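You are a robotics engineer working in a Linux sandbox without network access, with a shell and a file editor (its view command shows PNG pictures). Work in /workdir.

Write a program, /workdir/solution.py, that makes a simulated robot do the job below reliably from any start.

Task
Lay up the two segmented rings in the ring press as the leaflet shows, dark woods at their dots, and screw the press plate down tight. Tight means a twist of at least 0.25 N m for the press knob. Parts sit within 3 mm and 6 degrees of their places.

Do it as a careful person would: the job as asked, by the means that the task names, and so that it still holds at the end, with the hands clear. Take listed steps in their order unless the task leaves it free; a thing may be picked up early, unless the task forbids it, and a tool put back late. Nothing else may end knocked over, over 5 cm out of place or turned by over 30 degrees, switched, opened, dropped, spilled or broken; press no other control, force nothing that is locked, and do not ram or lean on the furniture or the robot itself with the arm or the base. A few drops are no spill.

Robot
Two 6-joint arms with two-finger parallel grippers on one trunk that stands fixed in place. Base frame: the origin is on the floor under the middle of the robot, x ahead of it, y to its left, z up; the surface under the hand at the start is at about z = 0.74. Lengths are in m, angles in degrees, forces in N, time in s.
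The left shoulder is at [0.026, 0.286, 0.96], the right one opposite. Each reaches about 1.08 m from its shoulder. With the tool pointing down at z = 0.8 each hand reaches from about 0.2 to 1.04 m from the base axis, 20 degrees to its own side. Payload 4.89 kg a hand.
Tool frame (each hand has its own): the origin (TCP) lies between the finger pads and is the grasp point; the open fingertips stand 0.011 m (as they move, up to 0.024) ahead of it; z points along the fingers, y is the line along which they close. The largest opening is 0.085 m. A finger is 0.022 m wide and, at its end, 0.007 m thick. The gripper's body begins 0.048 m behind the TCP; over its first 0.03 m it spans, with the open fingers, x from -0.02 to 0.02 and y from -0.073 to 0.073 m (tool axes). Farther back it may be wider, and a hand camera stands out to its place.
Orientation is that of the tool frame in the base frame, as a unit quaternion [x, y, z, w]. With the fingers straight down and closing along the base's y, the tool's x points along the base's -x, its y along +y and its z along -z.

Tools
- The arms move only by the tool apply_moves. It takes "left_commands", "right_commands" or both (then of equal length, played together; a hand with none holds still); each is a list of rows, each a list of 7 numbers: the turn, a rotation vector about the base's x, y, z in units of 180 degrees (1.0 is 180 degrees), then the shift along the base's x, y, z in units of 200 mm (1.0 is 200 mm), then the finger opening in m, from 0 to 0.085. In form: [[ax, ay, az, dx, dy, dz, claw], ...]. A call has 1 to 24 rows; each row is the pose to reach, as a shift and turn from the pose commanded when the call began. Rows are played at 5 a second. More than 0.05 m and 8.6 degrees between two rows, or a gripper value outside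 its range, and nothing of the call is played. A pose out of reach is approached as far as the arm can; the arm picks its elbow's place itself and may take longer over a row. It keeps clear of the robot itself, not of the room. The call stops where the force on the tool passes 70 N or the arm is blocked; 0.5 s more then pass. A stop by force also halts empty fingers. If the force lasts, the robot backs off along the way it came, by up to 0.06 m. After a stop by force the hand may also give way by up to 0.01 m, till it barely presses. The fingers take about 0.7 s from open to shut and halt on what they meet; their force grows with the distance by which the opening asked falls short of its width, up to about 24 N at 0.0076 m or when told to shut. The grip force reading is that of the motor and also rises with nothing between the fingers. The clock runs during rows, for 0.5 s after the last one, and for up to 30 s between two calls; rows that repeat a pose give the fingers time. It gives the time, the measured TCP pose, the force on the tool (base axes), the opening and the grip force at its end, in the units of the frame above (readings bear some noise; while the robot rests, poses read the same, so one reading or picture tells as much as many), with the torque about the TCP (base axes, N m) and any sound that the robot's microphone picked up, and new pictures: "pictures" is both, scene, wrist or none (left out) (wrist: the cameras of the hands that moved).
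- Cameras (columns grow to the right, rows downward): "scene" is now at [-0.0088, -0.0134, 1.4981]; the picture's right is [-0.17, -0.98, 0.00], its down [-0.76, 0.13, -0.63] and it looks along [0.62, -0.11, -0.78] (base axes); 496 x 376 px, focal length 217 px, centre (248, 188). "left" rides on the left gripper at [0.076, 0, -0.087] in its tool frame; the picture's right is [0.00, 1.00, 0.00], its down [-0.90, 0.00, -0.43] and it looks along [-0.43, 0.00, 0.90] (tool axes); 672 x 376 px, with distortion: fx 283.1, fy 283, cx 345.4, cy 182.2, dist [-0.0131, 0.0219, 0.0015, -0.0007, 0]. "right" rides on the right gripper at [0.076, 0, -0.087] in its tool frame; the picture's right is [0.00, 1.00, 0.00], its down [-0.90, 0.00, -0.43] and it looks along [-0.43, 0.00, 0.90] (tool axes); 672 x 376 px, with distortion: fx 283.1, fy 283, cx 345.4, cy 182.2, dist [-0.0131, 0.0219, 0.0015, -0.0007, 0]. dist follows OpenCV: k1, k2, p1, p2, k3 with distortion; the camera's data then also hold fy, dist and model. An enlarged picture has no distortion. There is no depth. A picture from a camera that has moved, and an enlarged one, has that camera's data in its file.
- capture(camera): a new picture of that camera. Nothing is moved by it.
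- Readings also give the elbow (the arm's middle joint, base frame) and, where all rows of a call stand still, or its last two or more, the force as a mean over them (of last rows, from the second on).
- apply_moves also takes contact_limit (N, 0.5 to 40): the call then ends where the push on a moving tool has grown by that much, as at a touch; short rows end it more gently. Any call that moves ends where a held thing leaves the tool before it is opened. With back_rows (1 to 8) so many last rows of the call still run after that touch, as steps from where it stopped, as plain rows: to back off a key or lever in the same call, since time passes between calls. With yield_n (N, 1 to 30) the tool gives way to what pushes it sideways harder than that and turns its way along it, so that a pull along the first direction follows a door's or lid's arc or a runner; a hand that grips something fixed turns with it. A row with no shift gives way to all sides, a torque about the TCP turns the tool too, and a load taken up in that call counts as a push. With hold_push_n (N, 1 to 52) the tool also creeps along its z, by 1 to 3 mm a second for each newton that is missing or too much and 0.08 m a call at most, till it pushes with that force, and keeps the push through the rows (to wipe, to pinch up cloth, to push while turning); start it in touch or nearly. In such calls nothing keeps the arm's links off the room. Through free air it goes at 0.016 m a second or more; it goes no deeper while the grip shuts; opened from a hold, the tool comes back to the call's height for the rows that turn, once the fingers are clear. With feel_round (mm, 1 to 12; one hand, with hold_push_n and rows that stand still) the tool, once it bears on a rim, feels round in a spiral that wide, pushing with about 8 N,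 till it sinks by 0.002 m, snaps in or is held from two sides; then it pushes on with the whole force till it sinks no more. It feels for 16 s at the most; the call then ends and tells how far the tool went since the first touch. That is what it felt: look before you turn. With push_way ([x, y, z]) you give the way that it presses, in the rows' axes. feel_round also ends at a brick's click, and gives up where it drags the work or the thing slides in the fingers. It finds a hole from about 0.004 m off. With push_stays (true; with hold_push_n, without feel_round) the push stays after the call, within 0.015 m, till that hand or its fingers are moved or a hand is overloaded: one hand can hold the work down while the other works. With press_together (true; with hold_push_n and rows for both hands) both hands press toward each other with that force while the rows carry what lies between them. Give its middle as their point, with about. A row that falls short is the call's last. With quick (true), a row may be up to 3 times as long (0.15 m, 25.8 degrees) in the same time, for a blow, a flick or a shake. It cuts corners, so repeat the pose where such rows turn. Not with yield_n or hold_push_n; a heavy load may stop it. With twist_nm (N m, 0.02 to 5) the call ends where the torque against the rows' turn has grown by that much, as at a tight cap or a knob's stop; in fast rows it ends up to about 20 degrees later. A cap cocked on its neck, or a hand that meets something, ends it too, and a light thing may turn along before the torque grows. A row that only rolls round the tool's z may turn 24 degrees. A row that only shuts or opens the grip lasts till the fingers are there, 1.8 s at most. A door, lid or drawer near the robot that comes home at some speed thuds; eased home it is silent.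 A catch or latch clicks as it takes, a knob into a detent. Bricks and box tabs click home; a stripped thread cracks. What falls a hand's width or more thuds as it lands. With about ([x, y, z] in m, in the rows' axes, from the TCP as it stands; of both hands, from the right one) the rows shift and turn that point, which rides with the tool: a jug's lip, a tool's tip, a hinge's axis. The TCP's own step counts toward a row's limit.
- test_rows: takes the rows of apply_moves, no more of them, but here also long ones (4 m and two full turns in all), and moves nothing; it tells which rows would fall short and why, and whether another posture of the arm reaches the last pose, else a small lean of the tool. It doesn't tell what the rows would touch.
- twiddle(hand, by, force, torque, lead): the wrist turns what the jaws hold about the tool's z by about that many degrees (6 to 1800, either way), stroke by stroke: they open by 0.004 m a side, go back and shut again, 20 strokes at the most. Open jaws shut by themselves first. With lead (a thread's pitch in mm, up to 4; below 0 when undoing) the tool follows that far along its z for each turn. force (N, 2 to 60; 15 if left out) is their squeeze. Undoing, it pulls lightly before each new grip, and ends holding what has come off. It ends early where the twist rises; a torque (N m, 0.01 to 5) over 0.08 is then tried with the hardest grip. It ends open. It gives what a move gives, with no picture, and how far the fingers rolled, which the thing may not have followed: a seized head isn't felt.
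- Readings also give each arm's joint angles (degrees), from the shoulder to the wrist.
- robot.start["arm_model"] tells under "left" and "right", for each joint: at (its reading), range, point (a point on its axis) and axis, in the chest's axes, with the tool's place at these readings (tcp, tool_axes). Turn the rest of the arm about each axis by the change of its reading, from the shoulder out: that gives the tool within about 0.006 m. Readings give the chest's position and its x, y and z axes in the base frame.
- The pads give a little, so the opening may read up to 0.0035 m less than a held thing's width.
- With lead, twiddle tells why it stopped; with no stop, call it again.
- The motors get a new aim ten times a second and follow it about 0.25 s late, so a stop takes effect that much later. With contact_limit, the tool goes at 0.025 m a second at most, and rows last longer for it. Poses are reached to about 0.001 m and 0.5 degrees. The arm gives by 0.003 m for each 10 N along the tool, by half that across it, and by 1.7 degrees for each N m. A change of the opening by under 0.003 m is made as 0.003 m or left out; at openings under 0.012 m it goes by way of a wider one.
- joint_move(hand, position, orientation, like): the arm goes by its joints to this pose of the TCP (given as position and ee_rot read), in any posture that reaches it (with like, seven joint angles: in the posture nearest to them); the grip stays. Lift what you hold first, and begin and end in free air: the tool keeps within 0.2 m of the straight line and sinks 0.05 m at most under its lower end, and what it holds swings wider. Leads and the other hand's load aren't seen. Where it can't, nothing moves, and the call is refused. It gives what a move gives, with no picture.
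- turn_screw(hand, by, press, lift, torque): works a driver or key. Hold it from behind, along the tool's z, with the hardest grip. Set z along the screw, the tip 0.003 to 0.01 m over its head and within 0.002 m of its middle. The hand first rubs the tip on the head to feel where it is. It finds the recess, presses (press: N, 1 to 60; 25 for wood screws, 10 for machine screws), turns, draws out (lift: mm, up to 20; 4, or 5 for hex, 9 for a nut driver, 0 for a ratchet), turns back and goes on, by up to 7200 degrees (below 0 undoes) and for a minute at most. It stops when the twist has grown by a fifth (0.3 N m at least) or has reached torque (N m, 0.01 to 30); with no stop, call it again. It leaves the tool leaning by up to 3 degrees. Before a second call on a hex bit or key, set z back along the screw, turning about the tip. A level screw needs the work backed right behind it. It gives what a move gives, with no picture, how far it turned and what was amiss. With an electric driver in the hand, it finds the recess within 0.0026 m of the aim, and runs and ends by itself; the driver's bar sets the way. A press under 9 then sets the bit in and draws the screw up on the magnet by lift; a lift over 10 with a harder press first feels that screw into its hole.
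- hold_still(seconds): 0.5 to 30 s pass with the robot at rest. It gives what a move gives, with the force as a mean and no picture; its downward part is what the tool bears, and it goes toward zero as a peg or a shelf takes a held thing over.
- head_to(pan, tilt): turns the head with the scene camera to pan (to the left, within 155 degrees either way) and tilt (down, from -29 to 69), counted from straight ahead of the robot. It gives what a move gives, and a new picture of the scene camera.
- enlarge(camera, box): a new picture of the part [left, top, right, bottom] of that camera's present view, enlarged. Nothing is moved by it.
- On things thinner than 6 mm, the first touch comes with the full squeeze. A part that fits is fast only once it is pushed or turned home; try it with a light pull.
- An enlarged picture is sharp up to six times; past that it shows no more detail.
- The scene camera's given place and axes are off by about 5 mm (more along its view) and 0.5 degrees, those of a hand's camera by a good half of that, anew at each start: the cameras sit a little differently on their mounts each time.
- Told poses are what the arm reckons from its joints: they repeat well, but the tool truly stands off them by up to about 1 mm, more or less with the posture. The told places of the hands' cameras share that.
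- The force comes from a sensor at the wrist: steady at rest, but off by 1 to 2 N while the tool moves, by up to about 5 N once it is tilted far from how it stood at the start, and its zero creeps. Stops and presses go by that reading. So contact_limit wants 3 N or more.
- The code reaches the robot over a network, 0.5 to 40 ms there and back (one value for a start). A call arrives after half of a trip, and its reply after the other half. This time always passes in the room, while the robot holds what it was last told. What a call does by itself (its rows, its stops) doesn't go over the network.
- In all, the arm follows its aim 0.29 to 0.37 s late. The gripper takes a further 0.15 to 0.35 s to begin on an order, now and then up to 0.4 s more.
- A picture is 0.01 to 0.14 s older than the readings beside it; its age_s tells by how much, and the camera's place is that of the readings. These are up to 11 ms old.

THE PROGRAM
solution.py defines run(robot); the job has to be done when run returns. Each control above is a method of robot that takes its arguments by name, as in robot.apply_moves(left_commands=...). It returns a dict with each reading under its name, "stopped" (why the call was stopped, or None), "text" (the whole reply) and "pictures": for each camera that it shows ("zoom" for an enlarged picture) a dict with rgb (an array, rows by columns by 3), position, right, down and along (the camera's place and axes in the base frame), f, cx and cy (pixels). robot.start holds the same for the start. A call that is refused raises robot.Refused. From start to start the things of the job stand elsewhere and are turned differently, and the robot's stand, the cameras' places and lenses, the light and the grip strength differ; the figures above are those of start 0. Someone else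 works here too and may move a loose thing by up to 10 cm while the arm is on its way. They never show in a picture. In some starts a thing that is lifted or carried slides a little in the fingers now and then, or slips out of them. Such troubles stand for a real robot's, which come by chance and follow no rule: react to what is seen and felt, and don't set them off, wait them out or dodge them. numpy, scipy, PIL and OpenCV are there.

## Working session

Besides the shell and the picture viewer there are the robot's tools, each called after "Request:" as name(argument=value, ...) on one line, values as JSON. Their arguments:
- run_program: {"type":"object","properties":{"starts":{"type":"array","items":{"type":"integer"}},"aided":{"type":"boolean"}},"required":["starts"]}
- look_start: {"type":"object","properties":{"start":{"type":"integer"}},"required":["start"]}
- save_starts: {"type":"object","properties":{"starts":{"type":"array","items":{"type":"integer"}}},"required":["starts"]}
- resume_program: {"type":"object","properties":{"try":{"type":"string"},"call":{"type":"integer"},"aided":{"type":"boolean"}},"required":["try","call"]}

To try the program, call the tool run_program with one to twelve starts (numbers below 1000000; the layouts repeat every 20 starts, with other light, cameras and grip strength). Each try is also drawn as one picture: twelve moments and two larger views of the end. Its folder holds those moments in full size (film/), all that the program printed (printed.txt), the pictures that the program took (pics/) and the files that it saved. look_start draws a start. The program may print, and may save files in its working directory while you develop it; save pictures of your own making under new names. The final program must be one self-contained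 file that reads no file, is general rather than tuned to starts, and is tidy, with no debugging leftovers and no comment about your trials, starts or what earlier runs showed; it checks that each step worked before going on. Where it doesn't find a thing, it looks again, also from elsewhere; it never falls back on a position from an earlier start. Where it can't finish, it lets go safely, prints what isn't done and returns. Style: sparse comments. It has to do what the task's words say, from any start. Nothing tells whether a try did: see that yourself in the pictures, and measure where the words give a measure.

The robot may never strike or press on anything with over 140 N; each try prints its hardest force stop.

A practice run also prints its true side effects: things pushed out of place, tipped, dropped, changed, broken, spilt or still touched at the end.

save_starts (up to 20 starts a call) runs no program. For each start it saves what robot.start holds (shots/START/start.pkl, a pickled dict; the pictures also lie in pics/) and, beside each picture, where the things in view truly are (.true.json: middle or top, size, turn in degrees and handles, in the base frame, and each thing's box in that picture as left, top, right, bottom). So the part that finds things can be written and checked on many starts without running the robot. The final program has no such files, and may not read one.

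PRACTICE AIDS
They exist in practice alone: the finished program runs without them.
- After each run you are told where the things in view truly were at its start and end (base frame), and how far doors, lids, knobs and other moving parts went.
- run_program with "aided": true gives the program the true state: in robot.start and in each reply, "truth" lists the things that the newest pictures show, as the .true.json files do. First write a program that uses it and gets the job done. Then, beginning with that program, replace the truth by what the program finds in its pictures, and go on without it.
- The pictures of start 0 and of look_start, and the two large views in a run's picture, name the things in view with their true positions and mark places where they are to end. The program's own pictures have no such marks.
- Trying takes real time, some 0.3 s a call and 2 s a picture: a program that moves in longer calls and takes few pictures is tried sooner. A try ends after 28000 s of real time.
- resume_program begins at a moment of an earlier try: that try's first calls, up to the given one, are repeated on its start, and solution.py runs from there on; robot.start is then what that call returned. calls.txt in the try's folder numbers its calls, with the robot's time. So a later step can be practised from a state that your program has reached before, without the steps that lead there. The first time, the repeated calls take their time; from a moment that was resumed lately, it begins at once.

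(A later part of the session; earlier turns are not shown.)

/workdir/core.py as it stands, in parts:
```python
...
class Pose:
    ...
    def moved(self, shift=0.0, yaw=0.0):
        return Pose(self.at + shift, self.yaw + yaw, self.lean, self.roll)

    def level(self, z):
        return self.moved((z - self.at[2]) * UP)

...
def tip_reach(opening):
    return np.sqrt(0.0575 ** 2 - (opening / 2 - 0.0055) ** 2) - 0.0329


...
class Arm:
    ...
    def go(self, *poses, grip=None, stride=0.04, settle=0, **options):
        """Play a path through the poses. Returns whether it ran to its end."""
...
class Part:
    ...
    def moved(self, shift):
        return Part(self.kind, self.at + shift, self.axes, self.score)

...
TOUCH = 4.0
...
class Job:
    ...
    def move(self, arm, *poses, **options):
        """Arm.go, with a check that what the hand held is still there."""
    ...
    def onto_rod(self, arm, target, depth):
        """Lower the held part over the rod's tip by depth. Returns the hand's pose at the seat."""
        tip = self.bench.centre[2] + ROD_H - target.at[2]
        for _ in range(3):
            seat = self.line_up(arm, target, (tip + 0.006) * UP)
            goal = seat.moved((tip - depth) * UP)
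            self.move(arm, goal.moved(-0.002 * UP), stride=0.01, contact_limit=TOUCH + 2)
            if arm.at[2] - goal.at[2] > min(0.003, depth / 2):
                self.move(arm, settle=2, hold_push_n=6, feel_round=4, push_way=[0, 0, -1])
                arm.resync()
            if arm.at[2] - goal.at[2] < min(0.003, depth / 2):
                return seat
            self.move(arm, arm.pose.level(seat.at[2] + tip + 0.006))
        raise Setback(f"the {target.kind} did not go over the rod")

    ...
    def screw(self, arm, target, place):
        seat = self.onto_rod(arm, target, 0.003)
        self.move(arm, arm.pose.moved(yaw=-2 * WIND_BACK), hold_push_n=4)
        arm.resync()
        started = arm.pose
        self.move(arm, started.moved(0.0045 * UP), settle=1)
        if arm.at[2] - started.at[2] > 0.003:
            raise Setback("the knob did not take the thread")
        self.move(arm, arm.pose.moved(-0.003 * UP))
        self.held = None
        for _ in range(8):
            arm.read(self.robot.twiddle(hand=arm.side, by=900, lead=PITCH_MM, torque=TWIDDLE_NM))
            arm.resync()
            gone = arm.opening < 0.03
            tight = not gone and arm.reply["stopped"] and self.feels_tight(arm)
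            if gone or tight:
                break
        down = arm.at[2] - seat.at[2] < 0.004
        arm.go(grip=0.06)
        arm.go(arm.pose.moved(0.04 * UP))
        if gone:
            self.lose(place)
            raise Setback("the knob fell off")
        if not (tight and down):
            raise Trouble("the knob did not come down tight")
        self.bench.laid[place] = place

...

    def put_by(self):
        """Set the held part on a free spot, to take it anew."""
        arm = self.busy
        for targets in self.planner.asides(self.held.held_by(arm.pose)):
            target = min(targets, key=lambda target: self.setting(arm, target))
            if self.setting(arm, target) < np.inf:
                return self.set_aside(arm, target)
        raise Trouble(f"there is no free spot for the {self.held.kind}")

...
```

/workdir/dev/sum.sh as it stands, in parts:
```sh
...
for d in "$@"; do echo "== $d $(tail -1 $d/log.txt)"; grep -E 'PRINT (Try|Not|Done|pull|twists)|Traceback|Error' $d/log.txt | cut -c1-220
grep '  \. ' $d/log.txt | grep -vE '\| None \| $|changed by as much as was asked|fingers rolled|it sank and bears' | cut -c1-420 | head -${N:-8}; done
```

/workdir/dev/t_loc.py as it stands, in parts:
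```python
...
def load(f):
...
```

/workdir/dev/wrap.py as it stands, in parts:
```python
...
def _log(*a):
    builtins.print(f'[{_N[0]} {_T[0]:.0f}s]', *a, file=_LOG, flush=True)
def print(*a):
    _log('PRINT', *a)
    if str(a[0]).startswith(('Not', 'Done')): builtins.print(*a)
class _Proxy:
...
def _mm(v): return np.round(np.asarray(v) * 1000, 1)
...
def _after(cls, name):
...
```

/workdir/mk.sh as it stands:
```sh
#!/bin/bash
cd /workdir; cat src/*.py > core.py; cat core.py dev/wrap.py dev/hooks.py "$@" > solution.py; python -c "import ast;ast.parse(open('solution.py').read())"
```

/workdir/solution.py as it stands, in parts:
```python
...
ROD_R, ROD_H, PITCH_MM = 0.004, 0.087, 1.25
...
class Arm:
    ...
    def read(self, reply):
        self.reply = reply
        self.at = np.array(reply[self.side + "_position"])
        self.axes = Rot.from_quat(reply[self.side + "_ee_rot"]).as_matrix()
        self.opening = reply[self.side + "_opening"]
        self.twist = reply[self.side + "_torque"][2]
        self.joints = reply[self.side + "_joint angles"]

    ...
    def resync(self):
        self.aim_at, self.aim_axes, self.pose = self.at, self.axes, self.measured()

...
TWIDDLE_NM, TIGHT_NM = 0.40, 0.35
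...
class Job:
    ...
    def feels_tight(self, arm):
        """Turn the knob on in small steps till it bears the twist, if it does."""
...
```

Request:
run_program(starts=[426,447,468,489,510,531,552])

```text
start 426: the program ran to its end; ended at 678 s after 333 calls; force stops 0; side effects: none; picture: runs/036_start426/film.png
truly, at the start (base frame, m): walnut segment middle [0.449, -0.072, 0.75], turned 99.0 degrees; walnut segment middle [0.487, -0.283, 0.75], turned 165.0 degrees; walnut segment middle [0.476, 0.31, 0.75], turned 5.0 degrees; walnut segment middle [0.562, -0.298, 0.75], turned 179.0 degrees; maple segment middle [0.501, 0.227, 0.75], turned -79.0 degrees; maple segment middle [0.618, 0.237, 0.75], turned 171.0 degrees; maple segment middle [0.418, -0.296, 0.75], turned 100.0 degrees; maple segment middle [0.399, 0.103, 0.75], turned 174.0 degrees; purpleheart segment middle [0.597, 0.141, 0.75], turned -114.0 degrees; purpleheart segment middle [0.611, -0.163, 0.75], turned -10.0 degrees; purpleheart segment middle [0.518, -0.154, 0.75], turned -174.0 degrees; purpleheart segment middle [0.753, -0.209, 0.75], turned 117.0 degrees; cherry segment middle [0.464, 0.148, 0.75], turned -103.0 degrees; cherry segment middle [0.673, -0.155, 0.75], turned 178.0 degrees; cherry segment middle [0.784, 0.047, 0.75], turned 172.0 degrees; cherry segment middle [0.677, 0.176, 0.75], turned -21.0 degrees
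truly, at the end (base frame, m): walnut segment middle [0.62, -0.055, 0.768], turned -90.0 degrees; walnut segment middle [0.571, -0.006, 0.768], turned -180.0 degrees; maple segment middle [0.585, -0.04, 0.768], turned -134.0 degrees; purpleheart segment middle [0.642, -0.056, 0.788], turned -67.0 degrees; purpleheart segment middle [0.569, -0.027, 0.788], turned -157.0 degrees; purpleheart segment middle [0.599, 0.046, 0.788], turned 113.0 degrees; cherry segment middle [0.568, 0.016, 0.788], turned 157.0 degrees; cherry segment middle [0.599, -0.057, 0.788], turned -113.0 degrees; press plate middle [0.621, -0.005, 0.813], turned -134.0 degrees; nylon washer middle [0.621, -0.005, 0.832], turned 58.0 degrees; press knob middle [0.62, -0.005, 0.849], turned -141.0 degrees; walnut spacer middle [0.535, 0.425, 0.786], turned -90.0 degrees; walnut spacer middle [0.535, 0.475, 0.786], turned -90.0 degrees; walnut spacer middle [0.535, 0.375, 0.786], turned -90.0 degrees; walnut spacer middle [0.535, 0.525, 0.786], turned -90.0 degrees; peg board middle [0.535, 0.45, 0.754], turned -90.0 degrees
Done: both rings are laid up and the press plate is screwed down tight.

start 447: the program ran to its end; ended at 659 s after 334 calls; force stops 0; side effects: none; picture: runs/036_start447/film.png
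truly, at the start (base frame, m): walnut segment middle [0.47, 0.13, 0.75], turned -149.0 degrees; walnut segment middle [0.644, -0.067, 0.75], turned -173.0 degrees; walnut segment middle [0.646, 0.386, 0.75], turned -66.0 degrees; walnut segment middle [0.609, -0.149, 0.75], turned -160.0 degrees; maple segment middle [0.509, 0.202, 0.75], turned 133.0 degrees; maple segment middle [0.715, 0.328, 0.75], turned 77.0 degrees; maple segment middle [0.47, -0.143, 0.75], turned 15.0 degrees; maple segment middle [0.493, 0.289, 0.75], turned -101.0 degrees; purpleheart segment middle [0.655, 0.243, 0.75], turned 178.0 degrees; purpleheart segment middle [0.734, -0.091, 0.75], turned -5.0 degrees; purpleheart segment middle [0.564, -0.047, 0.75], turned -21.0 degrees; purpleheart segment middle [0.811, -0.197, 0.75], turned 39.0 degrees; cherry segment middle [0.594, 0.224, 0.75], turned 142.0 degrees; cherry segment middle [0.827, -0.045, 0.75], turned -1.0 degrees; cherry segment middle [0.723, 0.241, 0.75], turned 25.0 degrees; cherry segment middle [0.856, 0.424, 0.75], turned -151.0 degrees
truly, at the end (base frame, m): walnut segment middle [0.67, 0.046, 0.768], turned -90.0 degrees; walnut segment middle [0.621, 0.094, 0.768], turned -180.0 degrees; maple segment middle [0.635, 0.06, 0.768], turned -135.0 degrees; purpleheart segment middle [0.692, 0.044, 0.788], turned -68.0 degrees; purpleheart segment middle [0.619, 0.073, 0.788], turned -157.0 degrees; cherry segment middle [0.721, 0.074, 0.788], turned -23.0 degrees; cherry segment middle [0.618, 0.116, 0.788], turned 158.0 degrees; cherry segment middle [0.65, 0.044, 0.788], turned -112.0 degrees; press plate middle [0.67, 0.095, 0.813], turned -91.0 degrees; nylon washer middle [0.67, 0.095, 0.832], turned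 -38.0 degrees; press knob middle [0.67, 0.095, 0.849], turned -6.0 degrees; walnut spacer middle [0.585, 0.475, 0.786], turned -90.0 degrees; walnut spacer middle [0.585, 0.525, 0.786], turned -90.0 degrees; walnut spacer middle [0.585, 0.575, 0.786], turned -90.0 degrees; walnut spacer middle [0.585, 0.625, 0.786], turned -90.0 degrees; peg board middle [0.585, 0.55, 0.754], turned -90.0 degrees
Done: both rings are laid up and the press plate is screwed down tight.

start 468: the program ran to its end; ended at 803 s after 391 calls; force stops 0; side effects: none; picture: runs/036_start468/film.png
truly, at the start (base frame, m): walnut segment middle [0.607, -0.151, 0.75], turned 25.0 degrees; walnut segment middle [0.69, -0.135, 0.75], turned -147.0 degrees; walnut segment middle [0.618, 0.237, 0.75], turned -174.0 degrees; walnut segment middle [0.698, -0.229, 0.75], turned -163.0 degrees; maple segment middle [0.61, 0.167, 0.75], turned 67.0 degrees; maple segment middle [0.752, 0.315, 0.75], turned 63.0 degrees; maple segment middle [0.602, -0.232, 0.75], turned -32.0 degrees; maple segment middle [0.607, 0.374, 0.75], turned 134.0 degrees; purpleheart segment middle [0.767, 0.241, 0.75], turned -169.0 degrees; purpleheart segment middle [0.757, -0.138, 0.75], turned 2.0 degrees; purpleheart segment middle [0.606, -0.021, 0.75], turned -158.0 degrees; purpleheart segment middle [0.894, -0.214, 0.75], turned 108.0 degrees; cherry segment middle [0.714, 0.202, 0.75], turned -179.0 degrees; cherry segment middle [0.888, -0.1, 0.75], turned -28.0 degrees; cherry segment middle [0.831, 0.272, 0.75], turned -162.0 degrees; cherry segment middle [0.87, 0.361, 0.75], turned 57.0 degrees
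truly, at the end (base frame, m): walnut segment middle [0.72, 0.045, 0.768], turned 180.0 degrees; walnut segment middle [0.77, -0.005, 0.768], turned -90.0 degrees; maple segment middle [0.735, 0.01, 0.768], turned -135.0 degrees; purpleheart segment middle [0.791, -0.007, 0.788], turned -67.0 degrees; purpleheart segment middle [0.719, 0.023, 0.788], turned -157.0 degrees; cherry segment middle [0.719, 0.065, 0.788], turned 158.0 degrees; cherry segment middle [0.748, -0.006, 0.788], turned -112.0 degrees; cherry segment middle [0.821, 0.024, 0.788], turned -23.0 degrees; press plate middle [0.77, 0.045, 0.813], turned -99.0 degrees; nylon washer middle [0.77, 0.045, 0.832], turned -29.0 degrees; press knob middle [0.77, 0.045, 0.849], turned -77.0 degrees; walnut spacer middle [0.685, 0.425, 0.786], turned -90.0 degrees; walnut spacer middle [0.685, 0.475, 0.786], turned -90.0 degrees; walnut spacer middle [0.685, 0.525, 0.786], turned -90.0 degrees; walnut spacer middle [0.685, 0.575, 0.786], turned -90.0 degrees; peg board middle [0.685, 0.5, 0.754], turned -90.0 degrees
Trying again: a walnut is not where it was
Trying again: a knob lies otherwise than it seemed
Not finished: the knob did not come down tight. Left to do: 1 knob.

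start 489: the program ran to its end; ended at 701 s after 344 calls; force stops 0; side effects: none; picture: runs/036_start489/film.png
truly, at the start (base frame, m): walnut segment middle [0.506, -0.095, 0.75], turned -80.0 degrees; walnut segment middle [0.787, -0.321, 0.75], turned -178.0 degrees; walnut segment middle [0.6, 0.143, 0.75], turned 72.0 degrees; walnut segment middle [0.54, -0.291, 0.75], turned -118.0 degrees; maple segment middle [0.536, 0.0, 0.75], turned 166.0 degrees; maple segment middle [0.731, 0.128, 0.75], turned -162.0 degrees; maple segment middle [0.502, -0.224, 0.75], turned 52.0 degrees; maple segment middle [0.438, 0.052, 0.75], turned -33.0 degrees; purpleheart segment middle [0.719, 0.053, 0.75], turned -146.0 degrees; purpleheart segment middle [0.753, -0.237, 0.75], turned 90.0 degrees; purpleheart segment middle [0.635, -0.267, 0.75], turned -105.0 degrees; purpleheart segment middle [0.856, -0.322, 0.75], turned -14.0 degrees; cherry segment middle [0.631, 0.088, 0.75], turned -87.0 degrees; cherry segment middle [0.836, -0.237, 0.75], turned 56.0 degrees; cherry segment middle [0.794, 0.056, 0.75], turned 175.0 degrees; cherry segment middle [0.74, 0.189, 0.75], turned 100.0 degrees
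truly, at the end (base frame, m): walnut segment middle [0.72, -0.155, 0.768], turned -90.0 degrees; walnut segment middle [0.671, -0.105, 0.768], turned 180.0 degrees; maple segment middle [0.685, -0.14, 0.768], turned -135.0 degrees; purpleheart segment middle [0.699, -0.055, 0.788], turned 112.0 degrees; purpleheart segment middle [0.67, -0.126, 0.788], turned -157.0 degrees; purpleheart segment middle [0.742, -0.157, 0.788], turned -68.0 degrees; cherry segment middle [0.669, -0.084, 0.788], turned 158.0 degrees; cherry segment middle [0.699, -0.156, 0.788], turned -112.0 degrees; cherry segment middle [0.741, -0.054, 0.788], turned 67.0 degrees; press plate middle [0.721, -0.105, 0.813], turned -131.0 degrees; nylon washer middle [0.72, -0.106, 0.832], turned 24.0 degrees; press knob middle [0.72, -0.105, 0.849], turned -38.0 degrees; walnut spacer middle [0.635, 0.425, 0.786], turned -90.0 degrees; walnut spacer middle [0.635, 0.375, 0.786], turned -90.0 degrees; balance weight middle [0.6, 0.5, 0.75], turned 180.0 degrees; walnut spacer middle [0.635, 0.325, 0.786], turned -90.0 degrees
Done: both rings are laid up and the press plate is screwed down tight.

start 510: the program ran to its end; ended at 684 s after 334 calls; force stops 0; side effects: none; picture: runs/036_start510/film.png
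truly, at the start (base frame, m): walnut segment middle [0.412, 0.054, 0.75], turned -119.0 degrees; walnut segment middle [0.618, -0.228, 0.75], turned 157.0 degrees; walnut segment middle [0.573, 0.314, 0.75], turned -11.0 degrees; walnut segment middle [0.437, -0.185, 0.75], turned 175.0 degrees; maple segment middle [0.473, 0.151, 0.75], turned 112.0 degrees; maple segment middle [0.667, 0.367, 0.75], turned -113.0 degrees; maple segment middle [0.448, -0.099, 0.75], turned -3.0 degrees; maple segment middle [0.455, 0.304, 0.75], turned 62.0 degrees; purpleheart segment middle [0.613, 0.212, 0.75], turned 175.0 degrees; purpleheart segment middle [0.614, -0.113, 0.75], turned 1.0 degrees; purpleheart segment middle [0.522, -0.136, 0.75], turned -159.0 degrees; purpleheart segment middle [0.699, -0.245, 0.75], turned -170.0 degrees; cherry segment middle [0.539, 0.188, 0.75], turned -179.0 degrees; cherry segment middle [0.775, -0.096, 0.75], turned 6.0 degrees; cherry segment middle [0.667, 0.195, 0.75], turned 175.0 degrees; cherry segment middle [0.675, 0.287, 0.75], turned -15.0 degrees
truly, at the end (base frame, m): walnut segment middle [0.571, 0.044, 0.768], turned -180.0 degrees; walnut segment middle [0.62, -0.005, 0.768], turned -90.0 degrees; maple segment middle [0.586, 0.01, 0.768], turned -136.0 degrees; purpleheart segment middle [0.598, 0.096, 0.788], turned 112.0 degrees; purpleheart segment middle [0.569, 0.023, 0.788], turned -158.0 degrees; purpleheart segment middle [0.641, -0.006, 0.788], turned -67.0 degrees; cherry segment middle [0.567, 0.065, 0.788], turned 157.0 degrees; cherry segment middle [0.599, -0.007, 0.788], turned -113.0 degrees; press plate middle [0.621, 0.045, 0.813], turned -94.0 degrees; nylon washer middle [0.62, 0.045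, 0.832], turned -175.0 degrees; press knob middle [0.62, 0.045, 0.849], turned -87.0 degrees; walnut spacer middle [0.535, 0.425, 0.786], turned -90.0 degrees; walnut spacer middle [0.535, 0.475, 0.786], turned -90.0 degrees; walnut spacer middle [0.535, 0.525, 0.786], turned -90.0 degrees; walnut spacer middle [0.535, 0.575, 0.786], turned -90.0 degrees; peg board middle [0.535, 0.5, 0.754], turned -90.0 degrees
Done: both rings are laid up and the press plate is screwed down tight.

start 531: the program ran to its end; ended at 748 s after 373 calls; force stops 0; side effects: none; picture: runs/036_start531/film.png
truly, at the start (base frame, m): walnut segment middle [0.5, -0.141, 0.75], turned -112.0 degrees; walnut segment middle [0.657, -0.325, 0.75], turned 94.0 degrees; walnut segment middle [0.478, 0.178, 0.75], turned 112.0 degrees; walnut segment middle [0.432, -0.229, 0.75], turned -153.0 degrees; maple segment middle [0.418, 0.087, 0.75], turned 60.0 degrees; maple segment middle [0.565, 0.152, 0.75], turned 85.0 degrees; maple segment middle [0.363, -0.263, 0.75], turned -17.0 degrees; maple segment middle [0.453, 0.266, 0.75], turned 43.0 degrees; purpleheart segment middle [0.628, 0.093, 0.75], turned -177.0 degrees; purpleheart segment middle [0.609, -0.216, 0.75], turned -7.0 degrees; purpleheart segment middle [0.436, -0.127, 0.75], turned 164.0 degrees; purpleheart segment middle [0.783, -0.321, 0.75], turned -32.0 degrees; cherry segment middle [0.531, 0.095, 0.75], turned 85.0 degrees; cherry segment middle [0.716, -0.24, 0.75], turned 128.0 degrees; cherry segment middle [0.802, 0.019, 0.75], turned -148.0 degrees; cherry segment middle [0.661, 0.214, 0.75], turned -32.0 degrees
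truly, at the end (base frame, m): walnut segment middle [0.571, -0.054, 0.768], turned -180.0 degrees; walnut segment middle [0.62, -0.105, 0.768], turned -90.0 degrees; maple segment middle [0.586, -0.089, 0.768], turned -135.0 degrees; purpleheart segment middle [0.642, -0.107, 0.788], turned -67.0 degrees; purpleheart segment middle [0.569, -0.076, 0.788], turned -157.0 degrees; purpleheart segment middle [0.599, -0.004, 0.788], turned 112.0 degrees; cherry segment middle [0.569, -0.034, 0.788], turned 157.0 degrees; cherry segment middle [0.599, -0.105, 0.788], turned -112.0 degrees; press plate middle [0.619, -0.055, 0.813], turned -112.0 degrees; nylon washer middle [0.62, -0.055, 0.832], turned -176.0 degrees; press knob middle [0.62, -0.055, 0.849], turned 23.0 degrees; walnut spacer middle [0.535, 0.475, 0.786], turned -90.0 degrees; walnut spacer middle [0.535, 0.425, 0.786], turned -90.0 degrees; walnut spacer middle [0.535, 0.375, 0.786], turned -90.0 degrees; walnut spacer middle [0.535, 0.325, 0.786], turned -90.0 degrees; balance weight middle [0.5, 0.55, 0.75], turned 180.0 degrees
Trying again: a walnut is not where it was
Done: both rings are laid up and the press plate is screwed down tight.

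start 552: the program ran to its end; ended at 668 s after 337 calls; force stops 0; side effects: none; picture: runs/036_start552/film.png
truly, at the start (base frame, m): walnut segment middle [0.491, 0.065, 0.75], turned -69.0 degrees; walnut segment middle [0.642, -0.099, 0.75], turned 89.0 degrees; walnut segment middle [0.641, 0.361, 0.75], turned -33.0 degrees; walnut segment middle [0.677, -0.174, 0.75], turned -67.0 degrees; maple segment middle [0.557, 0.111, 0.75], turned 168.0 degrees; maple segment middle [0.712, 0.355, 0.75], turned -157.0 degrees; maple segment middle [0.537, -0.161, 0.75], turned -36.0 degrees; maple segment middle [0.571, 0.222, 0.75], turned -59.0 degrees; purpleheart segment middle [0.729, 0.256, 0.75], turned -171.0 degrees; purpleheart segment middle [0.711, -0.103, 0.75], turned 1.0 degrees; purpleheart segment middle [0.58, 0.011, 0.75], turned -171.0 degrees; purpleheart segment middle [0.819, -0.156, 0.75], turned 22.0 degrees; cherry segment middle [0.636, 0.246, 0.75], turned -166.0 degrees; cherry segment middle [0.775, -0.078, 0.75], turned 18.0 degrees; cherry segment middle [0.788, 0.258, 0.75], turned -172.0 degrees; cherry segment middle [0.78, 0.34, 0.75], turned -1.0 degrees
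truly, at the end (base frame, m): walnut segment middle [0.72, 0.046, 0.768], turned -90.0 degrees; walnut segment middle [0.671, 0.095, 0.768], turned 180.0 degrees; maple segment middle [0.685, 0.06, 0.768], turned -135.0 degrees; purpleheart segment middle [0.699, 0.146, 0.788], turned 113.0 degrees; purpleheart segment middle [0.742, 0.045, 0.788], turned -68.0 degrees; purpleheart segment middle [0.669, 0.074, 0.788], turned -157.0 degrees; cherry segment middle [0.669, 0.116, 0.788], turned 157.0 degrees; cherry segment middle [0.699, 0.044, 0.788], turned -112.0 degrees; press plate middle [0.72, 0.095, 0.813], turned -94.0 degrees; nylon washer middle [0.72, 0.096, 0.832], turned -120.0 degrees; press knob middle [0.72, 0.095, 0.849], turned 92.0 degrees; walnut spacer middle [0.635, 0.475, 0.786], turned -90.0 degrees; walnut spacer middle [0.635, 0.525, 0.786], turned -90.0 degrees; walnut spacer middle [0.635, 0.575, 0.786], turned -90.0 degrees; walnut spacer middle [0.635, 0.625, 0.786], turned -90.0 degrees; peg board middle [0.635, 0.55, 0.754], turned -90.0 degrees
Done: both rings are laid up and the press plate is screwed down tight.
```

```bash
cd /workdir; tail -45 runs/036_start468/calls.txt | cut -c1-200; cat dev/x_resume.py; cat dev/x_knob.py | head -40; ls runs/036_start468/pics | tail
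```

```text
347 566.5 s apply_moves
348 570.9 s apply_moves
349 571.0 s capture
350 573.6 s apply_moves
351 573.7 s capture
352 574.6 s apply_moves
353 576.5 s apply_moves
354 578.6 s apply_moves
355 582.9 s apply_moves
356 585.1 s apply_moves
357 586.6 s apply_moves
358 587.5 s apply_moves
359 588.7 s apply_moves
360 591.8 s apply_moves
361 591.8 s capture
362 593.5 s apply_moves
363 593.5 s capture
364 595.2 s apply_moves
365 595.2 s capture
366 601.6 s apply_moves
367 603.0 s apply_moves
368 606.7 s apply_moves
369 606.8 s capture
370 607.7 s apply_moves
371 609.6 s apply_moves
372 611.7 s apply_moves
373 616.5 s apply_moves
374 616.5 s capture
375 617.4 s apply_moves
376 618.7 s apply_moves
377 623.4 s apply_moves
378 627.0 s apply_moves
379 628.2 s apply_moves
380 629.0 s apply_moves
381 695.3 s twiddle
382 763.4 s twiddle
383 790.1 s twiddle
384 792.2 s apply_moves
385 793.4 s apply_moves
386 794.7 s apply_moves
387 796.1 s apply_moves
388 797.3 s apply_moves
389 798.2 s apply_moves
390 799.2 s apply_moves
391 803.0 s apply_moves

def _restore(job, path):
    d = pickle.load(open(path, 'rb')); job.chart_from(d['press']); b = job.bench
    for a, m in zip(job.arms, d['mounts']): a.mount = m
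    b.loose = [Part(*p) for p in d['loose']]; b.laid = {b.places[i]: Part(*p) for i, *p in d['laid']}
    b.clutter = d['clutter'].astype(np.float32); b.on_table = d['on_table']
    if 'vox' in d: b.empty, b.strange, b.pale = np.unpackbits(d['vox'])[:b.empty.size].reshape(b.empty.shape) > 0, d['strange'], d['pale']
    job.busy = max(job.arms, key=lambda a: np.linalg.norm(a.at - a.home.at))

def _gb(job):
    at = np.array(job.robot.start['left_position']), np.array(job.robot.start['right_position'])
    cases = [('023_start17/state_0515', (0.437, 0.114)), ('023_start20/state_0416', (0.799, -0.302)), ('023_start16/state_0687', (0.882, -0.13))]
    name, xy = cases[_CASE]
    _restore(job, f'/workdir/runs/{name}.pkl')
    k = [p for p in job.bench.loose if p.kind == 'knob'][0]
    job.bench.forget(k)
    job.lose(Part('knob', np.array([xy[0] + 0.02, xy[1] - 0.02, job.bench.table + 0.05])))
Job.get_bearings = _gb
STEPS_ALLOWED = 14
_CASE = 2
406_right.json
406_right.png
408_right.json
408_right.png
410_right.json
410_right.png
414_left.json
414_left.png
420_left.json
420_left.png
```

```bash
cd /workdir; cp solution.py /tmp/final_v5.py; cat > dev/x_tight.py <<'E'

def _go(robot):
    job = Job(robot); arm = max(job.arms, key=lambda a: -np.linalg.norm(a.at[:2] - [0.77, 0.045]))
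    builtins.print('start', arm.side, arm.at, arm.opening)
    for _ in range(4):
        r = robot.twiddle(hand=arm.side, by=900, lead=PITCH_MM, torque=TWIDDLE_NM); arm.read(r); arm.resync()
        builtins.print(arm.at, arm.opening, r['stopped'], [l for l in r['text'].splitlines() if not l.startswith(('left_', 'right_', 'chest', 'head'))])
        if r['stopped']:
            builtins.print(job.feels_tight(arm), arm.at); break
_run = _go
def run(robot): _go(_Proxy(robot))
E
./mk.sh dev/x_tight.py; cp /tmp/final_v5.py /tmp/keep.py; python - <<'E'
import json,numpy as np
for n in ('414_left','420_left'):
    d=json.load(open(f'/workdir/runs/036_start468/pics/{n}.json')); print(n,{k:d[k] for k in ('position','along')})
E
```

```text
414_left {'position': [0.5055, -0.0163, 0.8863], 'along': [0.4151, 0.1125, -0.9028]}
420_left {'position': [0.809, -0.0218, 0.9665], 'along': [-0.2186, 0.3674, -0.9041]}
```

Request:
resume_program(try="runs/036_start468", call=380)

```text
start 468: the program ran to its end; ended at 796 s after 7 calls; force stops 0; side effects: none; picture: runs/037_start468/film.png
truly, at the start (base frame, m): walnut segment middle [0.607, -0.151, 0.75], turned 25.0 degrees; walnut segment middle [0.69, -0.135, 0.75], turned -147.0 degrees; walnut segment middle [0.618, 0.237, 0.75], turned -174.0 degrees; walnut segment middle [0.698, -0.229, 0.75], turned -163.0 degrees; maple segment middle [0.61, 0.167, 0.75], turned 67.0 degrees; maple segment middle [0.752, 0.315, 0.75], turned 63.0 degrees; maple segment middle [0.602, -0.232, 0.75], turned -32.0 degrees; maple segment middle [0.607, 0.374, 0.75], turned 134.0 degrees; purpleheart segment middle [0.767, 0.241, 0.75], turned -169.0 degrees; purpleheart segment middle [0.757, -0.138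, 0.75], turned 2.0 degrees; purpleheart segment middle [0.606, -0.021, 0.75], turned -158.0 degrees; purpleheart segment middle [0.894, -0.214, 0.75], turned 108.0 degrees; cherry segment middle [0.714, 0.202, 0.75], turned -179.0 degrees; cherry segment middle [0.888, -0.1, 0.75], turned -28.0 degrees; cherry segment middle [0.831, 0.272, 0.75], turned -162.0 degrees; cherry segment middle [0.87, 0.361, 0.75], turned 57.0 degrees
truly, at the end (base frame, m): walnut segment middle [0.72, 0.045, 0.768], turned 180.0 degrees; walnut segment middle [0.77, 0.094, 0.768], turned 90.0 degrees; walnut segment middle [0.77, -0.005, 0.768], turned -90.0 degrees; maple segment middle [0.735, 0.08, 0.768], turned 135.0 degrees; maple segment middle [0.735, 0.01, 0.768], turned -135.0 degrees; maple segment middle [0.804, 0.079, 0.768], turned 45.0 degrees; purpleheart segment middle [0.791, -0.007, 0.788], turned -67.0 degrees; purpleheart segment middle [0.82, 0.066, 0.788], turned 22.0 degrees; purpleheart segment middle [0.719, 0.023, 0.788], turned -157.0 degrees; purpleheart segment middle [0.749, 0.096, 0.788], turned 112.0 degrees; cherry segment middle [0.719, 0.065, 0.788], turned 158.0 degrees; cherry segment middle [0.748, -0.006, 0.788], turned -112.0 degrees; cherry segment middle [0.821, 0.024, 0.788], turned -23.0 degrees; cherry segment middle [0.791, 0.096, 0.788], turned 68.0 degrees; press plate middle [0.77, 0.045, 0.813], turned -99.0 degrees; nylon washer middle [0.77, 0.045, 0.832], turned -29.0 degrees
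start left [0.7706 0.0456 0.8713] 0.0416
[0.77   0.0451 0.8697] 0.0613 None ['t: 695.3', 'fingers rolled: 900.0', 'strokes: 6']
[0.7693 0.0463 0.8685] 0.0613 None ['t: 763.4', 'fingers rolled: 900.0', 'strokes: 6']
[0.7698 0.0452 0.8691] 0.0613 the twist at the wrist rose to the torque asked for ['t: 790.4', 'fingers rolled: 108.0', 'strokes: 3', 'stopped: the twist at the wrist rose to the torque asked for']
True [0.7699 0.0452 0.869 ]
```

View /workdir/runs/036_start468/pics/420_left.png

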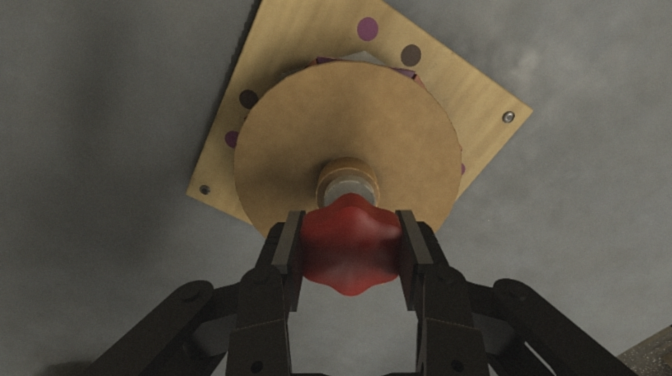

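```bash
cd /workdir; for r in runs/033_* runs/034_* runs/028_start12[1467] runs/037*; do echo == $r; grep -B4 -A6 twiddle $r/log.txt | grep -E "^\[" | sed -E "s/'(left|right)_commands'/c/; s/\{'hand.*0.4\}//; s/\| None \|//" | cut -c1-130 | grep -E "twiddle|hold_push|o 0.04" | head -12; done 2>&1 | head -120
```

```text
== runs/033_start122
[343 555s]   . apply_moves {c: 20, 'hold_push_n': 4} [0.6701 0.0445 0.8728] F [-3.3  4.1  1.5] T 0.04 o 0.0415  
[344 559s]   . apply_moves {c: 15, 'hold_push_n': 4} [0.671  0.0444 0.8725] F [-0.5  3.2  2.8] T 0.07 o 0.0415  
[345 560s]   . apply_moves {c: 2} [0.671  0.0444 0.8725] F [ 1.1  2.6 -5.6] T 0.05 o 0.0415  
[346 561s]   . apply_moves {c: 1} [0.671  0.0444 0.8725] F [-0.3  3.3  0.6] T 0.05 o 0.0415  
[347 627s]   . twiddle  [0.6707 0.0444 0.8701] F [-0.6 -0.3  0.1] T -0.02 o 0.0612  fingers rolled: 900.0 / strokes: 6
[348 693s]   . twiddle  [0.6702 0.0443 0.8678] F [-1.   0.4  0. ] T 0.01 o 0.0612  fingers rolled: 900.0 / strokes: 6
[349 720s]   . twiddle  [0.6702 0.0448 0.8676] F [-0.5  0.3 -0.5] T -0.01 o 0.0617 | the twist at the wrist rose to the torque ask
[350 722s]   . apply_moves {c: 1} [0.6701 0.0448 0.8676] F [ 1.3  1.5 -0.2] T 0.12 o 0.042  
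[351 723s]   . apply_moves {c: 3} [0.6701 0.0448 0.8676] F [ 0.6  0.2 -0.3] T 0.46 o 0.042  
[352 724s]   . apply_moves {c: 3} [0.6703 0.0448 0.8675] F [ 0.   0.8 -0.6] T 0.37 o 0.0415  
== runs/033_start125
[344 508s]   . apply_moves {c: 20, 'hold_push_n': 4} [ 0.6188 -0.0551  0.8719] F [-7.4 -3.6  3.4] T 0.03 o 0.0415  
[345 511s]   . apply_moves {c: 15, 'hold_push_n': 4} [ 0.6204 -0.0542  0.8716] F [-3.5  2.2  3. ] T -0.01 o 0.0415  
[346 512s]   . apply_moves {c: 2} [ 0.6204 -0.0542  0.8716] F [-1.4  3.4 -6.1] T -0.03 o 0.0415  
[347 513s]   . apply_moves {c: 1} [ 0.6204 -0.0542  0.8716] F [-2.9  2.4  0.5] T -0.02 o 0.0415  
[348 576s]   . twiddle  [ 0.6201 -0.0551  0.8702] F [-1.  -0.5  0.4] T -0.02 o 0.0612  fingers rolled: 900.0 / strokes: 6
[349 643s]   . twiddle  [ 0.6197 -0.0558  0.8692] F [-0.8 -0.4  0. ] T -0.02 o 0.0615  fingers rolled: 900.0 / strokes: 6
[350 668s]   . twiddle  [ 0.6198 -0.0554  0.869 ] F [-0.9 -0.3  0.4] T -0.01 o 0.0615 | the twist at the wrist rose to the torque 
[351 670s]   . apply_moves {c: 1} [ 0.6198 -0.0554  0.8692] F [0.3 0.1 0.3] T 0.04 o 0.0415  
[352 672s]   . apply_moves {c: 3} [ 0.6198 -0.0554  0.8692] F [0.7 0.6 0.4] T 0.47 o 0.0415  
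[353 673s]   . apply_moves {c: 3} [ 0.6198 -0.0553  0.8691] F [-0.1 -0.4  0. ] T 0.56 o 0.0415  
== runs/033_start128
[387 650s]   . apply_moves {c: 20, 'hold_push_n': 4} [0.7692 0.0455 0.8713] F [-6.9  2.1  4.5] T 0.03 o 0.0416  
[388 654s]   . apply_moves {c: 15, 'hold_push_n': 4} [0.7706 0.0453 0.8708] F [2.  2.5 2.8] T 0.04 o 0.0416  
[389 655s]   . apply_moves {c: 2} [0.7706 0.0453 0.8708] F [ 3.7  2.5 -4.6] T 0.04 o 0.0416  
[390 656s]   . apply_moves {c: 1} [0.7706 0.0453 0.8708] F [2.2 2.9 1.1] T 0.03 o 0.0416  
[391 725s]   . twiddle  [0.7702 0.0451 0.8689] F [-0.4  0.   0.7] T 0.0 o 0.0608  fingers rolled: 900.0 / strokes: 6
[392 793s]   . twiddle  [0.7703 0.045  0.8672] F [-0.8 -0.2  0.2] T 0.02 o 0.0608  fingers rolled: 900.0 / strokes: 6
[393 819s]   . twiddle  [0.7698 0.045  0.8673] F [-0.5  0.5 -0.2] T 0.01 o 0.0612 | the twist at the wrist rose to the torque aske
[394 821s]   . apply_moves {c: 1} [0.7698 0.045  0.8674] F [-3.1 -0.9  2.4] T -0.23 o 0.042  
[395 822s]   . apply_moves {c: 3} [0.7698 0.045  0.8673] F [ 1.7  1.  -0.4] T 0.58 o 0.042  
[396 824s]   . apply_moves {c: 3} [0.7698 0.045  0.8671] F [-1.6 -1.1  1.2] T 0.29 o 0.042  
== runs/033_start129
[332 535s]   . apply_moves {c: 20, 'hold_push_n': 4} [ 0.7187 -0.1049  0.8722] F [-6.5 -1.4  3.6] T 0.02 o 0.0416  
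[333 539s]   . apply_moves {c: 15, 'hold_push_n': 4} [ 0.7201 -0.1042  0.872 ] F [-4.3  2.2  4.9] T 0.0 o 0.0416  
[334 540s]   . apply_moves {c: 2} [ 0.7201 -0.1042  0.872 ] F [-2.3  3.4 -5.1] T -0.01 o 0.0416  
[335 541s]   . apply_moves {c: 1} [ 0.7201 -0.1042  0.872 ] F [-3.1  3.3  1. ] T -0.02 o 0.0416  
[336 607s]   . twiddle  [ 0.7197 -0.1052  0.87  ] F [ 0.2  0.4 -0.9] T -0.02 o 0.0612  fingers rolled: 900.0 / strokes: 6
[337 674s]   . twiddle  [ 0.7196 -0.1047  0.8673] F [-0.2  0.1 -0.3] T -0.04 o 0.0612  fingers rolled: 900.0 / strokes: 6
[338 701s]   . twiddle  [ 0.7194 -0.1051  0.867 ] F [-0.4  0.4 -0.4] T -0.01 o 0.0612 | the twist at the wrist rose to the torque 
[339 703s]   . apply_moves {c: 1} [ 0.7194 -0.1051  0.8671] F [ 0.5  1.4 -0.1] T 0.01 o 0.0416  
[340 704s]   . apply_moves {c: 3} [ 0.7193 -0.1051  0.867 ] F [-1.3 -1.4  0.5] T 0.22 o 0.0416  
[341 706s]   . apply_moves {c: 3} [ 0.7193 -0.1051  0.867 ] F [-1.  -0.8  0. ] T 0.32 o 0.0416  
[342 707s]   . apply_moves {c: 3} [ 0.7192 -0.1051  0.867 ] F [ 0.2  0.6 -0.4] T 0.37 o 0.0412  
== runs/033_start240
[331 525s]   . apply_moves {c: 20, 'hold_push_n': 4} [ 0.6698 -0.105   0.8725] F [-0.6 -3.5  2.2] T 0.05 o 0.0416  
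[332 528s]   . apply_moves {c: 15, 'hold_push_n': 4} [ 0.67   -0.1048  0.8721] F [-0.8 -3.9  3.2] T 0.05 o 0.0416  
[333 529s]   . apply_moves {c: 2} [ 0.67   -0.1047  0.8721] F [ 1.  -2.6 -5.3] T 0.02 o 0.0416  
[334 530s]   . apply_moves {c: 1} [ 0.67   -0.1047  0.872 ] F [-0.4 -3.2  1. ] T 0.0 o 0.0416  
[335 597s]   . twiddle  [ 0.6702 -0.1046  0.8699] F [-0.3 -0.2 -0.4] T -0.01 o 0.0612  fingers rolled: 900.0 / strokes: 6
[336 664s]   . twiddle  [ 0.6701 -0.1051  0.8674] F [-0.2  0.4  0. ] T 0.0 o 0.0612  fingers rolled: 900.0 / strokes: 6
[337 691s]   . twiddle  [ 0.6703 -0.105   0.8675] F [-0.4  0.3 -0.5] T -0.02 o 0.0612 | the twist at the wrist rose to the torque 
[338 693s]   . apply_moves {c: 1} [ 0.6702 -0.105   0.8676] F [-0.4  0.4 -0.3] T -0.07 o 0.0416  
[339 694s]   . apply_moves {c: 3} [ 0.6702 -0.105   0.8675] F [-1.5 -1.5  1. ] T 0.27 o 0.0416  
[340 695s]   . apply_moves {c: 3} [ 0.6702 -0.105   0.8675] F [-1.7 -1.3  0.7] T 0.29 o 0.0412  
[341 697s]   . apply_moves {c: 3} [ 0.6701 -0.105   0.8674] F [ 0.3  0.6 -0.1] T 0.49 o 0.0416  
== runs/034_start203
[538 910s]   . apply_moves {c: 20, 'hold_push_n': 4} [ 0.7696 -0.0544  0.8715] F [-7.   7.2  4.2] T 0.07 o 0.0413  
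[539 914s]   . apply_moves {c: 15, 'hold_push_n': 4} [ 0.7712 -0.0552  0.8711] F [0.9 5.6 2.3] T 0.07 o 0.0413  
[540 915s]   . apply_moves {c: 2} [ 0.7712 -0.0551  0.8712] F [ 2.6  2.4 -4.7] T 0.06 o 0.0413  
[541 916s]   . apply_moves {c: 1} [ 0.7712 -0.0551  0.8711] F [1.2 3.  0.6] T 0.06 o 0.0413  
[542 983s]   . twiddle  [ 0.7704 -0.0554  0.8692] F [-0.6  1.3 -0.6] T 0.01 o 0.0608  fingers rolled: 900.0 / strokes: 6
[543 1051s]   . twiddle  [ 0.7698 -0.0544  0.8679] F [ 0.1  0.8 -1. ] T 0.03 o 0.0612  fingers rolled: 900.0 / strokes: 6
[544 1078s]   . twiddle  [ 0.7703 -0.0552  0.8677] F [-0.2  1.1 -0.9] T 0.02 o 0.0612 | the twist at the wrist rose to the torque 
[545 1080s]   . apply_moves {c: 1} [ 0.7703 -0.0552  0.8678] F [ 1.9  2.6 -0.5] T -0.01 o 0.0417  
[546 1081s]   . apply_moves {c: 3} [ 0.7703 -0.0552  0.8677] F [ 0.8  0.9 -0.6] T 0.41 o 0.0417  
[547 1082s]   . apply_moves {c: 3} [ 0.7702 -0.0551  0.8676] F [-3.  -0.5  0.7] T 0.42 o 0.0417  
== runs/034_start211
[624 1016s]   . apply_moves {c: 20, 'hold_push_n': 4} [ 0.62   -0.0554  0.8714] F [ 0.1 -1.4  3.2] T 0.11 o 0.0416  
[625 1020s]   . apply_moves {c: 15, 'hold_push_n': 4} [ 0.6199 -0.0553  0.871 ] F [-0.3 -0.9  4.6] T 0.12 o 0.0416  
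[626 1021s]   . apply_moves {c: 2} [ 0.6199 -0.0553  0.871 ] F [ 0.9 -1.8 -8.2] T 0.04 o 0.0416  
[627 1022s]   . apply_moves {c: 1} [ 0.6199 -0.0553  0.871 ] F [-0.4 -0.9 -1.7] T 0.04 o 0.0416  
[628 1087s]   . twiddle  [ 0.62   -0.055   0.8693] F [ 0.2 -0.3  0. ] T 0.09 o 0.0612  fingers rolled: 900.0 / strokes: 6
[629 1152s]   . twiddle  [ 0.6192 -0.0554  0.868 ] F [ 0.4 -0.2 -0.7] T 0.06 o 0.0612  fingers rolled: 900.0 / strokes: 6
[630 1178s]   . twiddle  [ 0.6203 -0.0559  0.8682] F [ 0.5 -0.5 -0.6] T 0.06 o 0.0612 | the twist at the wrist rose to the torque 
[631 1180s]   . apply_moves {c: 1} [ 0.6203 -0.0559  0.8682] F [-0.3  0.6  1. ] T 0.11 o 0.0416  
[632 1181s]   . apply_moves {c: 3} [ 0.6203 -0.0558  0.8682] F [ 0.8 -0.3 -0.9] T 0.38 o 0.0416  
[633 1182s]   . apply_moves {c: 3} [ 0.6202 -0.0558  0.8681] F [ 0.2 -0.4 -0.7] T 0.35 o 0.0416  
[634 1183s]   . apply_moves {c: 3} [ 0.6202 -0.0558  0.8679] F [ 2.5 -0.2 -0.9] T 0.44 o 0.0413  
[635 1184s]   . apply_moves {c: 3} [ 0.6202 -0.0557  0.8678] F [ 2.2  0.  -0.4] T 0.64 o 0.0416  
== runs/034_start216
[635 1001s]   . apply_moves {c: 20, 'hold_push_n': 4} [0.72   0.0447 0.872 ] F [0.1 0.2 4.2] T 0.05 o 0.0416  
[636 1004s]   . apply_moves {c: 15, 'hold_push_n': 4} [0.72   0.045  0.8713] F [1.  0.6 1.9] T 0.03 o 0.0416  
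[637 1005s]   . apply_moves {c: 2} [0.72   0.045  0.8713] F [ 0.3  2.2 -6.7] T -0.01 o 0.0416  
[638 1006s]   . apply_moves {c: 1} [0.72   0.045  0.8713] F [-1.1  1.8 -1.9] T 0.0 o 0.0416  
[639 1073s]   . twiddle  [0.7203 0.0449 0.8696] F [ 0.7 -0.5 -1.2] T -0.01 o 0.0612  fingers rolled: 900.0 / strokes: 6
[640 1142s]   . twiddle  [0.7203 0.0451 0.8679] F [ 0.6  0.1 -0.4] T -0.01 o 0.0612  fingers rolled: 900.0 / strokes: 6
[641 1168s]   . twiddle  [0.7202 0.0447 0.8671] F [ 1.4  0.5 -0.9] T -0.01 o 0.0612 | the twist at the wrist rose to the torque as
[642 1169s]   . apply_moves {c: 1} [0.7202 0.0447 0.8671] F [ 3.1  1.2 -0.7] T 0.12 o 0.0416  
[643 1171s]   . apply_moves {c: 3} [0.7202 0.0447 0.8671] F [ 2.2  0.3 -0.6] T 0.36 o 0.0416  
[644 1172s]   . apply_moves {c: 3} [0.7202 0.0447 0.867 ] F [-0.1  0.  -0.2] T 0.26 o 0.0412  
[645 1173s]   . apply_moves {c: 3} [0.7202 0.0447 0.867 ] F [ 1.1  0.  -0.3] T 0.51 o 0.0412  
== runs/028_start121
[304 495s]   . apply_moves {c: 20, 'hold_push_n': 4} [0.6695 0.0444 0.8722] F [-14.3  -0.5   3.5] T 0.05 o 0.0416  
[305 499s]   . apply_moves {c: 15, 'hold_push_n': 4} [0.6705 0.0451 0.8716] F [-15.9   2.6   5. ] T 0.05 o 0.0416  
[306 500s]   . apply_moves {c: 2} [0.6705 0.0451 0.8715] F [-15.4   4.5  -3.9] T 0.02 o 0.0416  
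[307 501s]   . apply_moves {c: 1} [0.6705 0.0451 0.8715] F [-10.5   0.8  -0.1] T -0.03 o 0.0416  
[308 569s]   . twiddle  [0.6702 0.0444 0.8703] F [-0.5 -0.1  0.8] T -0.01 o 0.0608  fingers rolled: 900.0 / strokes: 6
[309 636s]   . twiddle  [0.6696 0.0444 0.8678] F [-0.1 -0.1  0.8] T 0.01 o 0.0608  fingers rolled: 900.0 / strokes: 6
[310 662s]   . twiddle  [0.6701 0.0444 0.8681] F [-0.2 -0.1  0.6] T 0.0 o 0.0611 | the twist at the wrist rose to the torque asked
[311 663s]   . apply_moves {c: 1} [0.6701 0.0444 0.8683] F [1.  0.2 0.7] T 0.06 o 0.0419  
[312 664s]   . apply_moves {c: 3} [0.6701 0.0444 0.8681] F [1.  1.7 1.1] T 0.56 o 0.0419  
[313 666s]   . apply_moves {c: 3} [0.67   0.0444 0.868 ] F [1.6 1.5 1.2] T 0.57 o 0.0419  
== runs/028_start124
[334 573s]   . apply_moves {c: 20, 'hold_push_n': 4} [0.7685 0.0447 0.8726] F [-7.7  0.   3.6] T 0.06 o 0.0416  
[335 577s]   . apply_moves {c: 15, 'hold_push_n': 4} [0.771  0.0463 0.872 ] F [-0.5  6.3  2.1] T 0.06 o 0.0416  
[336 578s]   . apply_moves {c: 2} [0.771  0.0463 0.872 ] F [-1.8  7.7 -4. ] T 0.03 o 0.0416  
[337 579s]   . apply_moves {c: 1} [0.771  0.0463 0.872 ] F [-0.2  4.2  0.4] T 0.0 o 0.0416  
[338 645s]   . twiddle  [0.7701 0.0437 0.8697] F [1.1 1.9 0.1] T 0.03 o 0.0612  fingers rolled: 900.0 / strokes: 6
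[339 712s]   . twiddle  [0.7702 0.0448 0.8687] F [2.1 1.2 0.5] T 0.03 o 0.0612  fingers rolled: 900.0 / strokes: 6
[340 738s]   . twiddle  [0.7702 0.0446 0.8689] F [1.4 0.4 0.5] T 0.03 o 0.0612 | the twist at the wrist rose to the torque asked f
[341 740s]   . apply_moves {c: 1} [0.7702 0.0446 0.8689] F [3.7 3.3 1.1] T 0.09 o 0.0416  
[342 741s]   . apply_moves {c: 3} [0.7702 0.0446 0.8688] F [2.7 2.5 1. ] T 0.51 o 0.0416  
[343 742s]   . apply_moves {c: 3} [0.7702 0.0446 0.8687] F [1.7 2.2 0.6] T 0.64 o 0.0416  
== runs/028_start126
[309 510s]   . apply_moves {c: 20, 'hold_push_n': 4} [ 0.6196 -0.0054  0.8721] F [-5.7 -1.7  3.8] T 0.06 o 0.0416  
[310 514s]   . apply_moves {c: 15, 'hold_push_n': 4} [ 0.6206 -0.0045  0.8717] F [-3.4  1.9  4.6] T 0.05 o 0.0416  
[311 515s]   . apply_moves {c: 2} [ 0.6206 -0.0045  0.8717] F [-1.2  3.6 -5.9] T 0.04 o 0.0416  
[312 516s]   . apply_moves {c: 1} [ 0.6206 -0.0045  0.8717] F [-2.7  2.3  0.3] T 0.04 o 0.0416  
```

```bash
cd /workdir; python - <<'E'
def sub(f, a, b):
    s = open(f).read(); assert s.count(a) == 1, (f, a, s.count(a)); open(f, 'w').write(s.replace(a, b))
f='src/70_job.py'
sub(f, """        seat = self.onto_rod(arm, target, 0.003)
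        self.move(arm, arm.pose.moved(yaw""", """        self.onto_rod(arm, target, 0.003)
        self.move(arm, arm.pose.moved(yaw""")
sub(f, """        down = arm.at[2] - seat.at[2] < 0.004
""", "")
sub(f, """        if not (tight and down):
""", """        if not (tight and self.feel_top(arm, place) < place.top + 0.003):
""")
sub(f, """    def put_by(self):
""", '''    def feel_top(self, arm, part):
        """The height at which the shut fingertips meet a part that lies under them."""
        above = arm.pose
        arm.go(grip=0.0)
        arm.go(above.level(part.top + tip_reach(0) - 0.003), stride=0.002, contact_limit=TOUCH)
        top = arm.at[2] - tip_reach(0)
        arm.go(above)
        return top

    def put_by(self):
''')
sub(f, '''"""Lower the held part over the rod's tip by depth. Returns the hand's pose at the seat."""''', '''"""Lower the held part over the rod's tip by depth."""''')
sub(f, """            if arm.at[2] - goal.at[2] < min(0.003, depth / 2):
                return seat
""", """            if arm.at[2] - goal.at[2] < min(0.003, depth / 2):
                return
""")
E
cat >> dev/hooks.py <<'E'
@_after(Job, 'feel_top')
def _(r, job, arm, part): _log('FELT TOP', _mm(r), 'expected', _mm(part.top))
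E
./mk.sh; grep -n "onto_rod" core.py
```

```text
1727:    def onto_rod(self, arm, target, depth):
1743:        self.onto_rod(arm, target, self.bench.centre[2] + ROD_H - place.at[2])
1748:        self.onto_rod(arm, target, 0.003)
```

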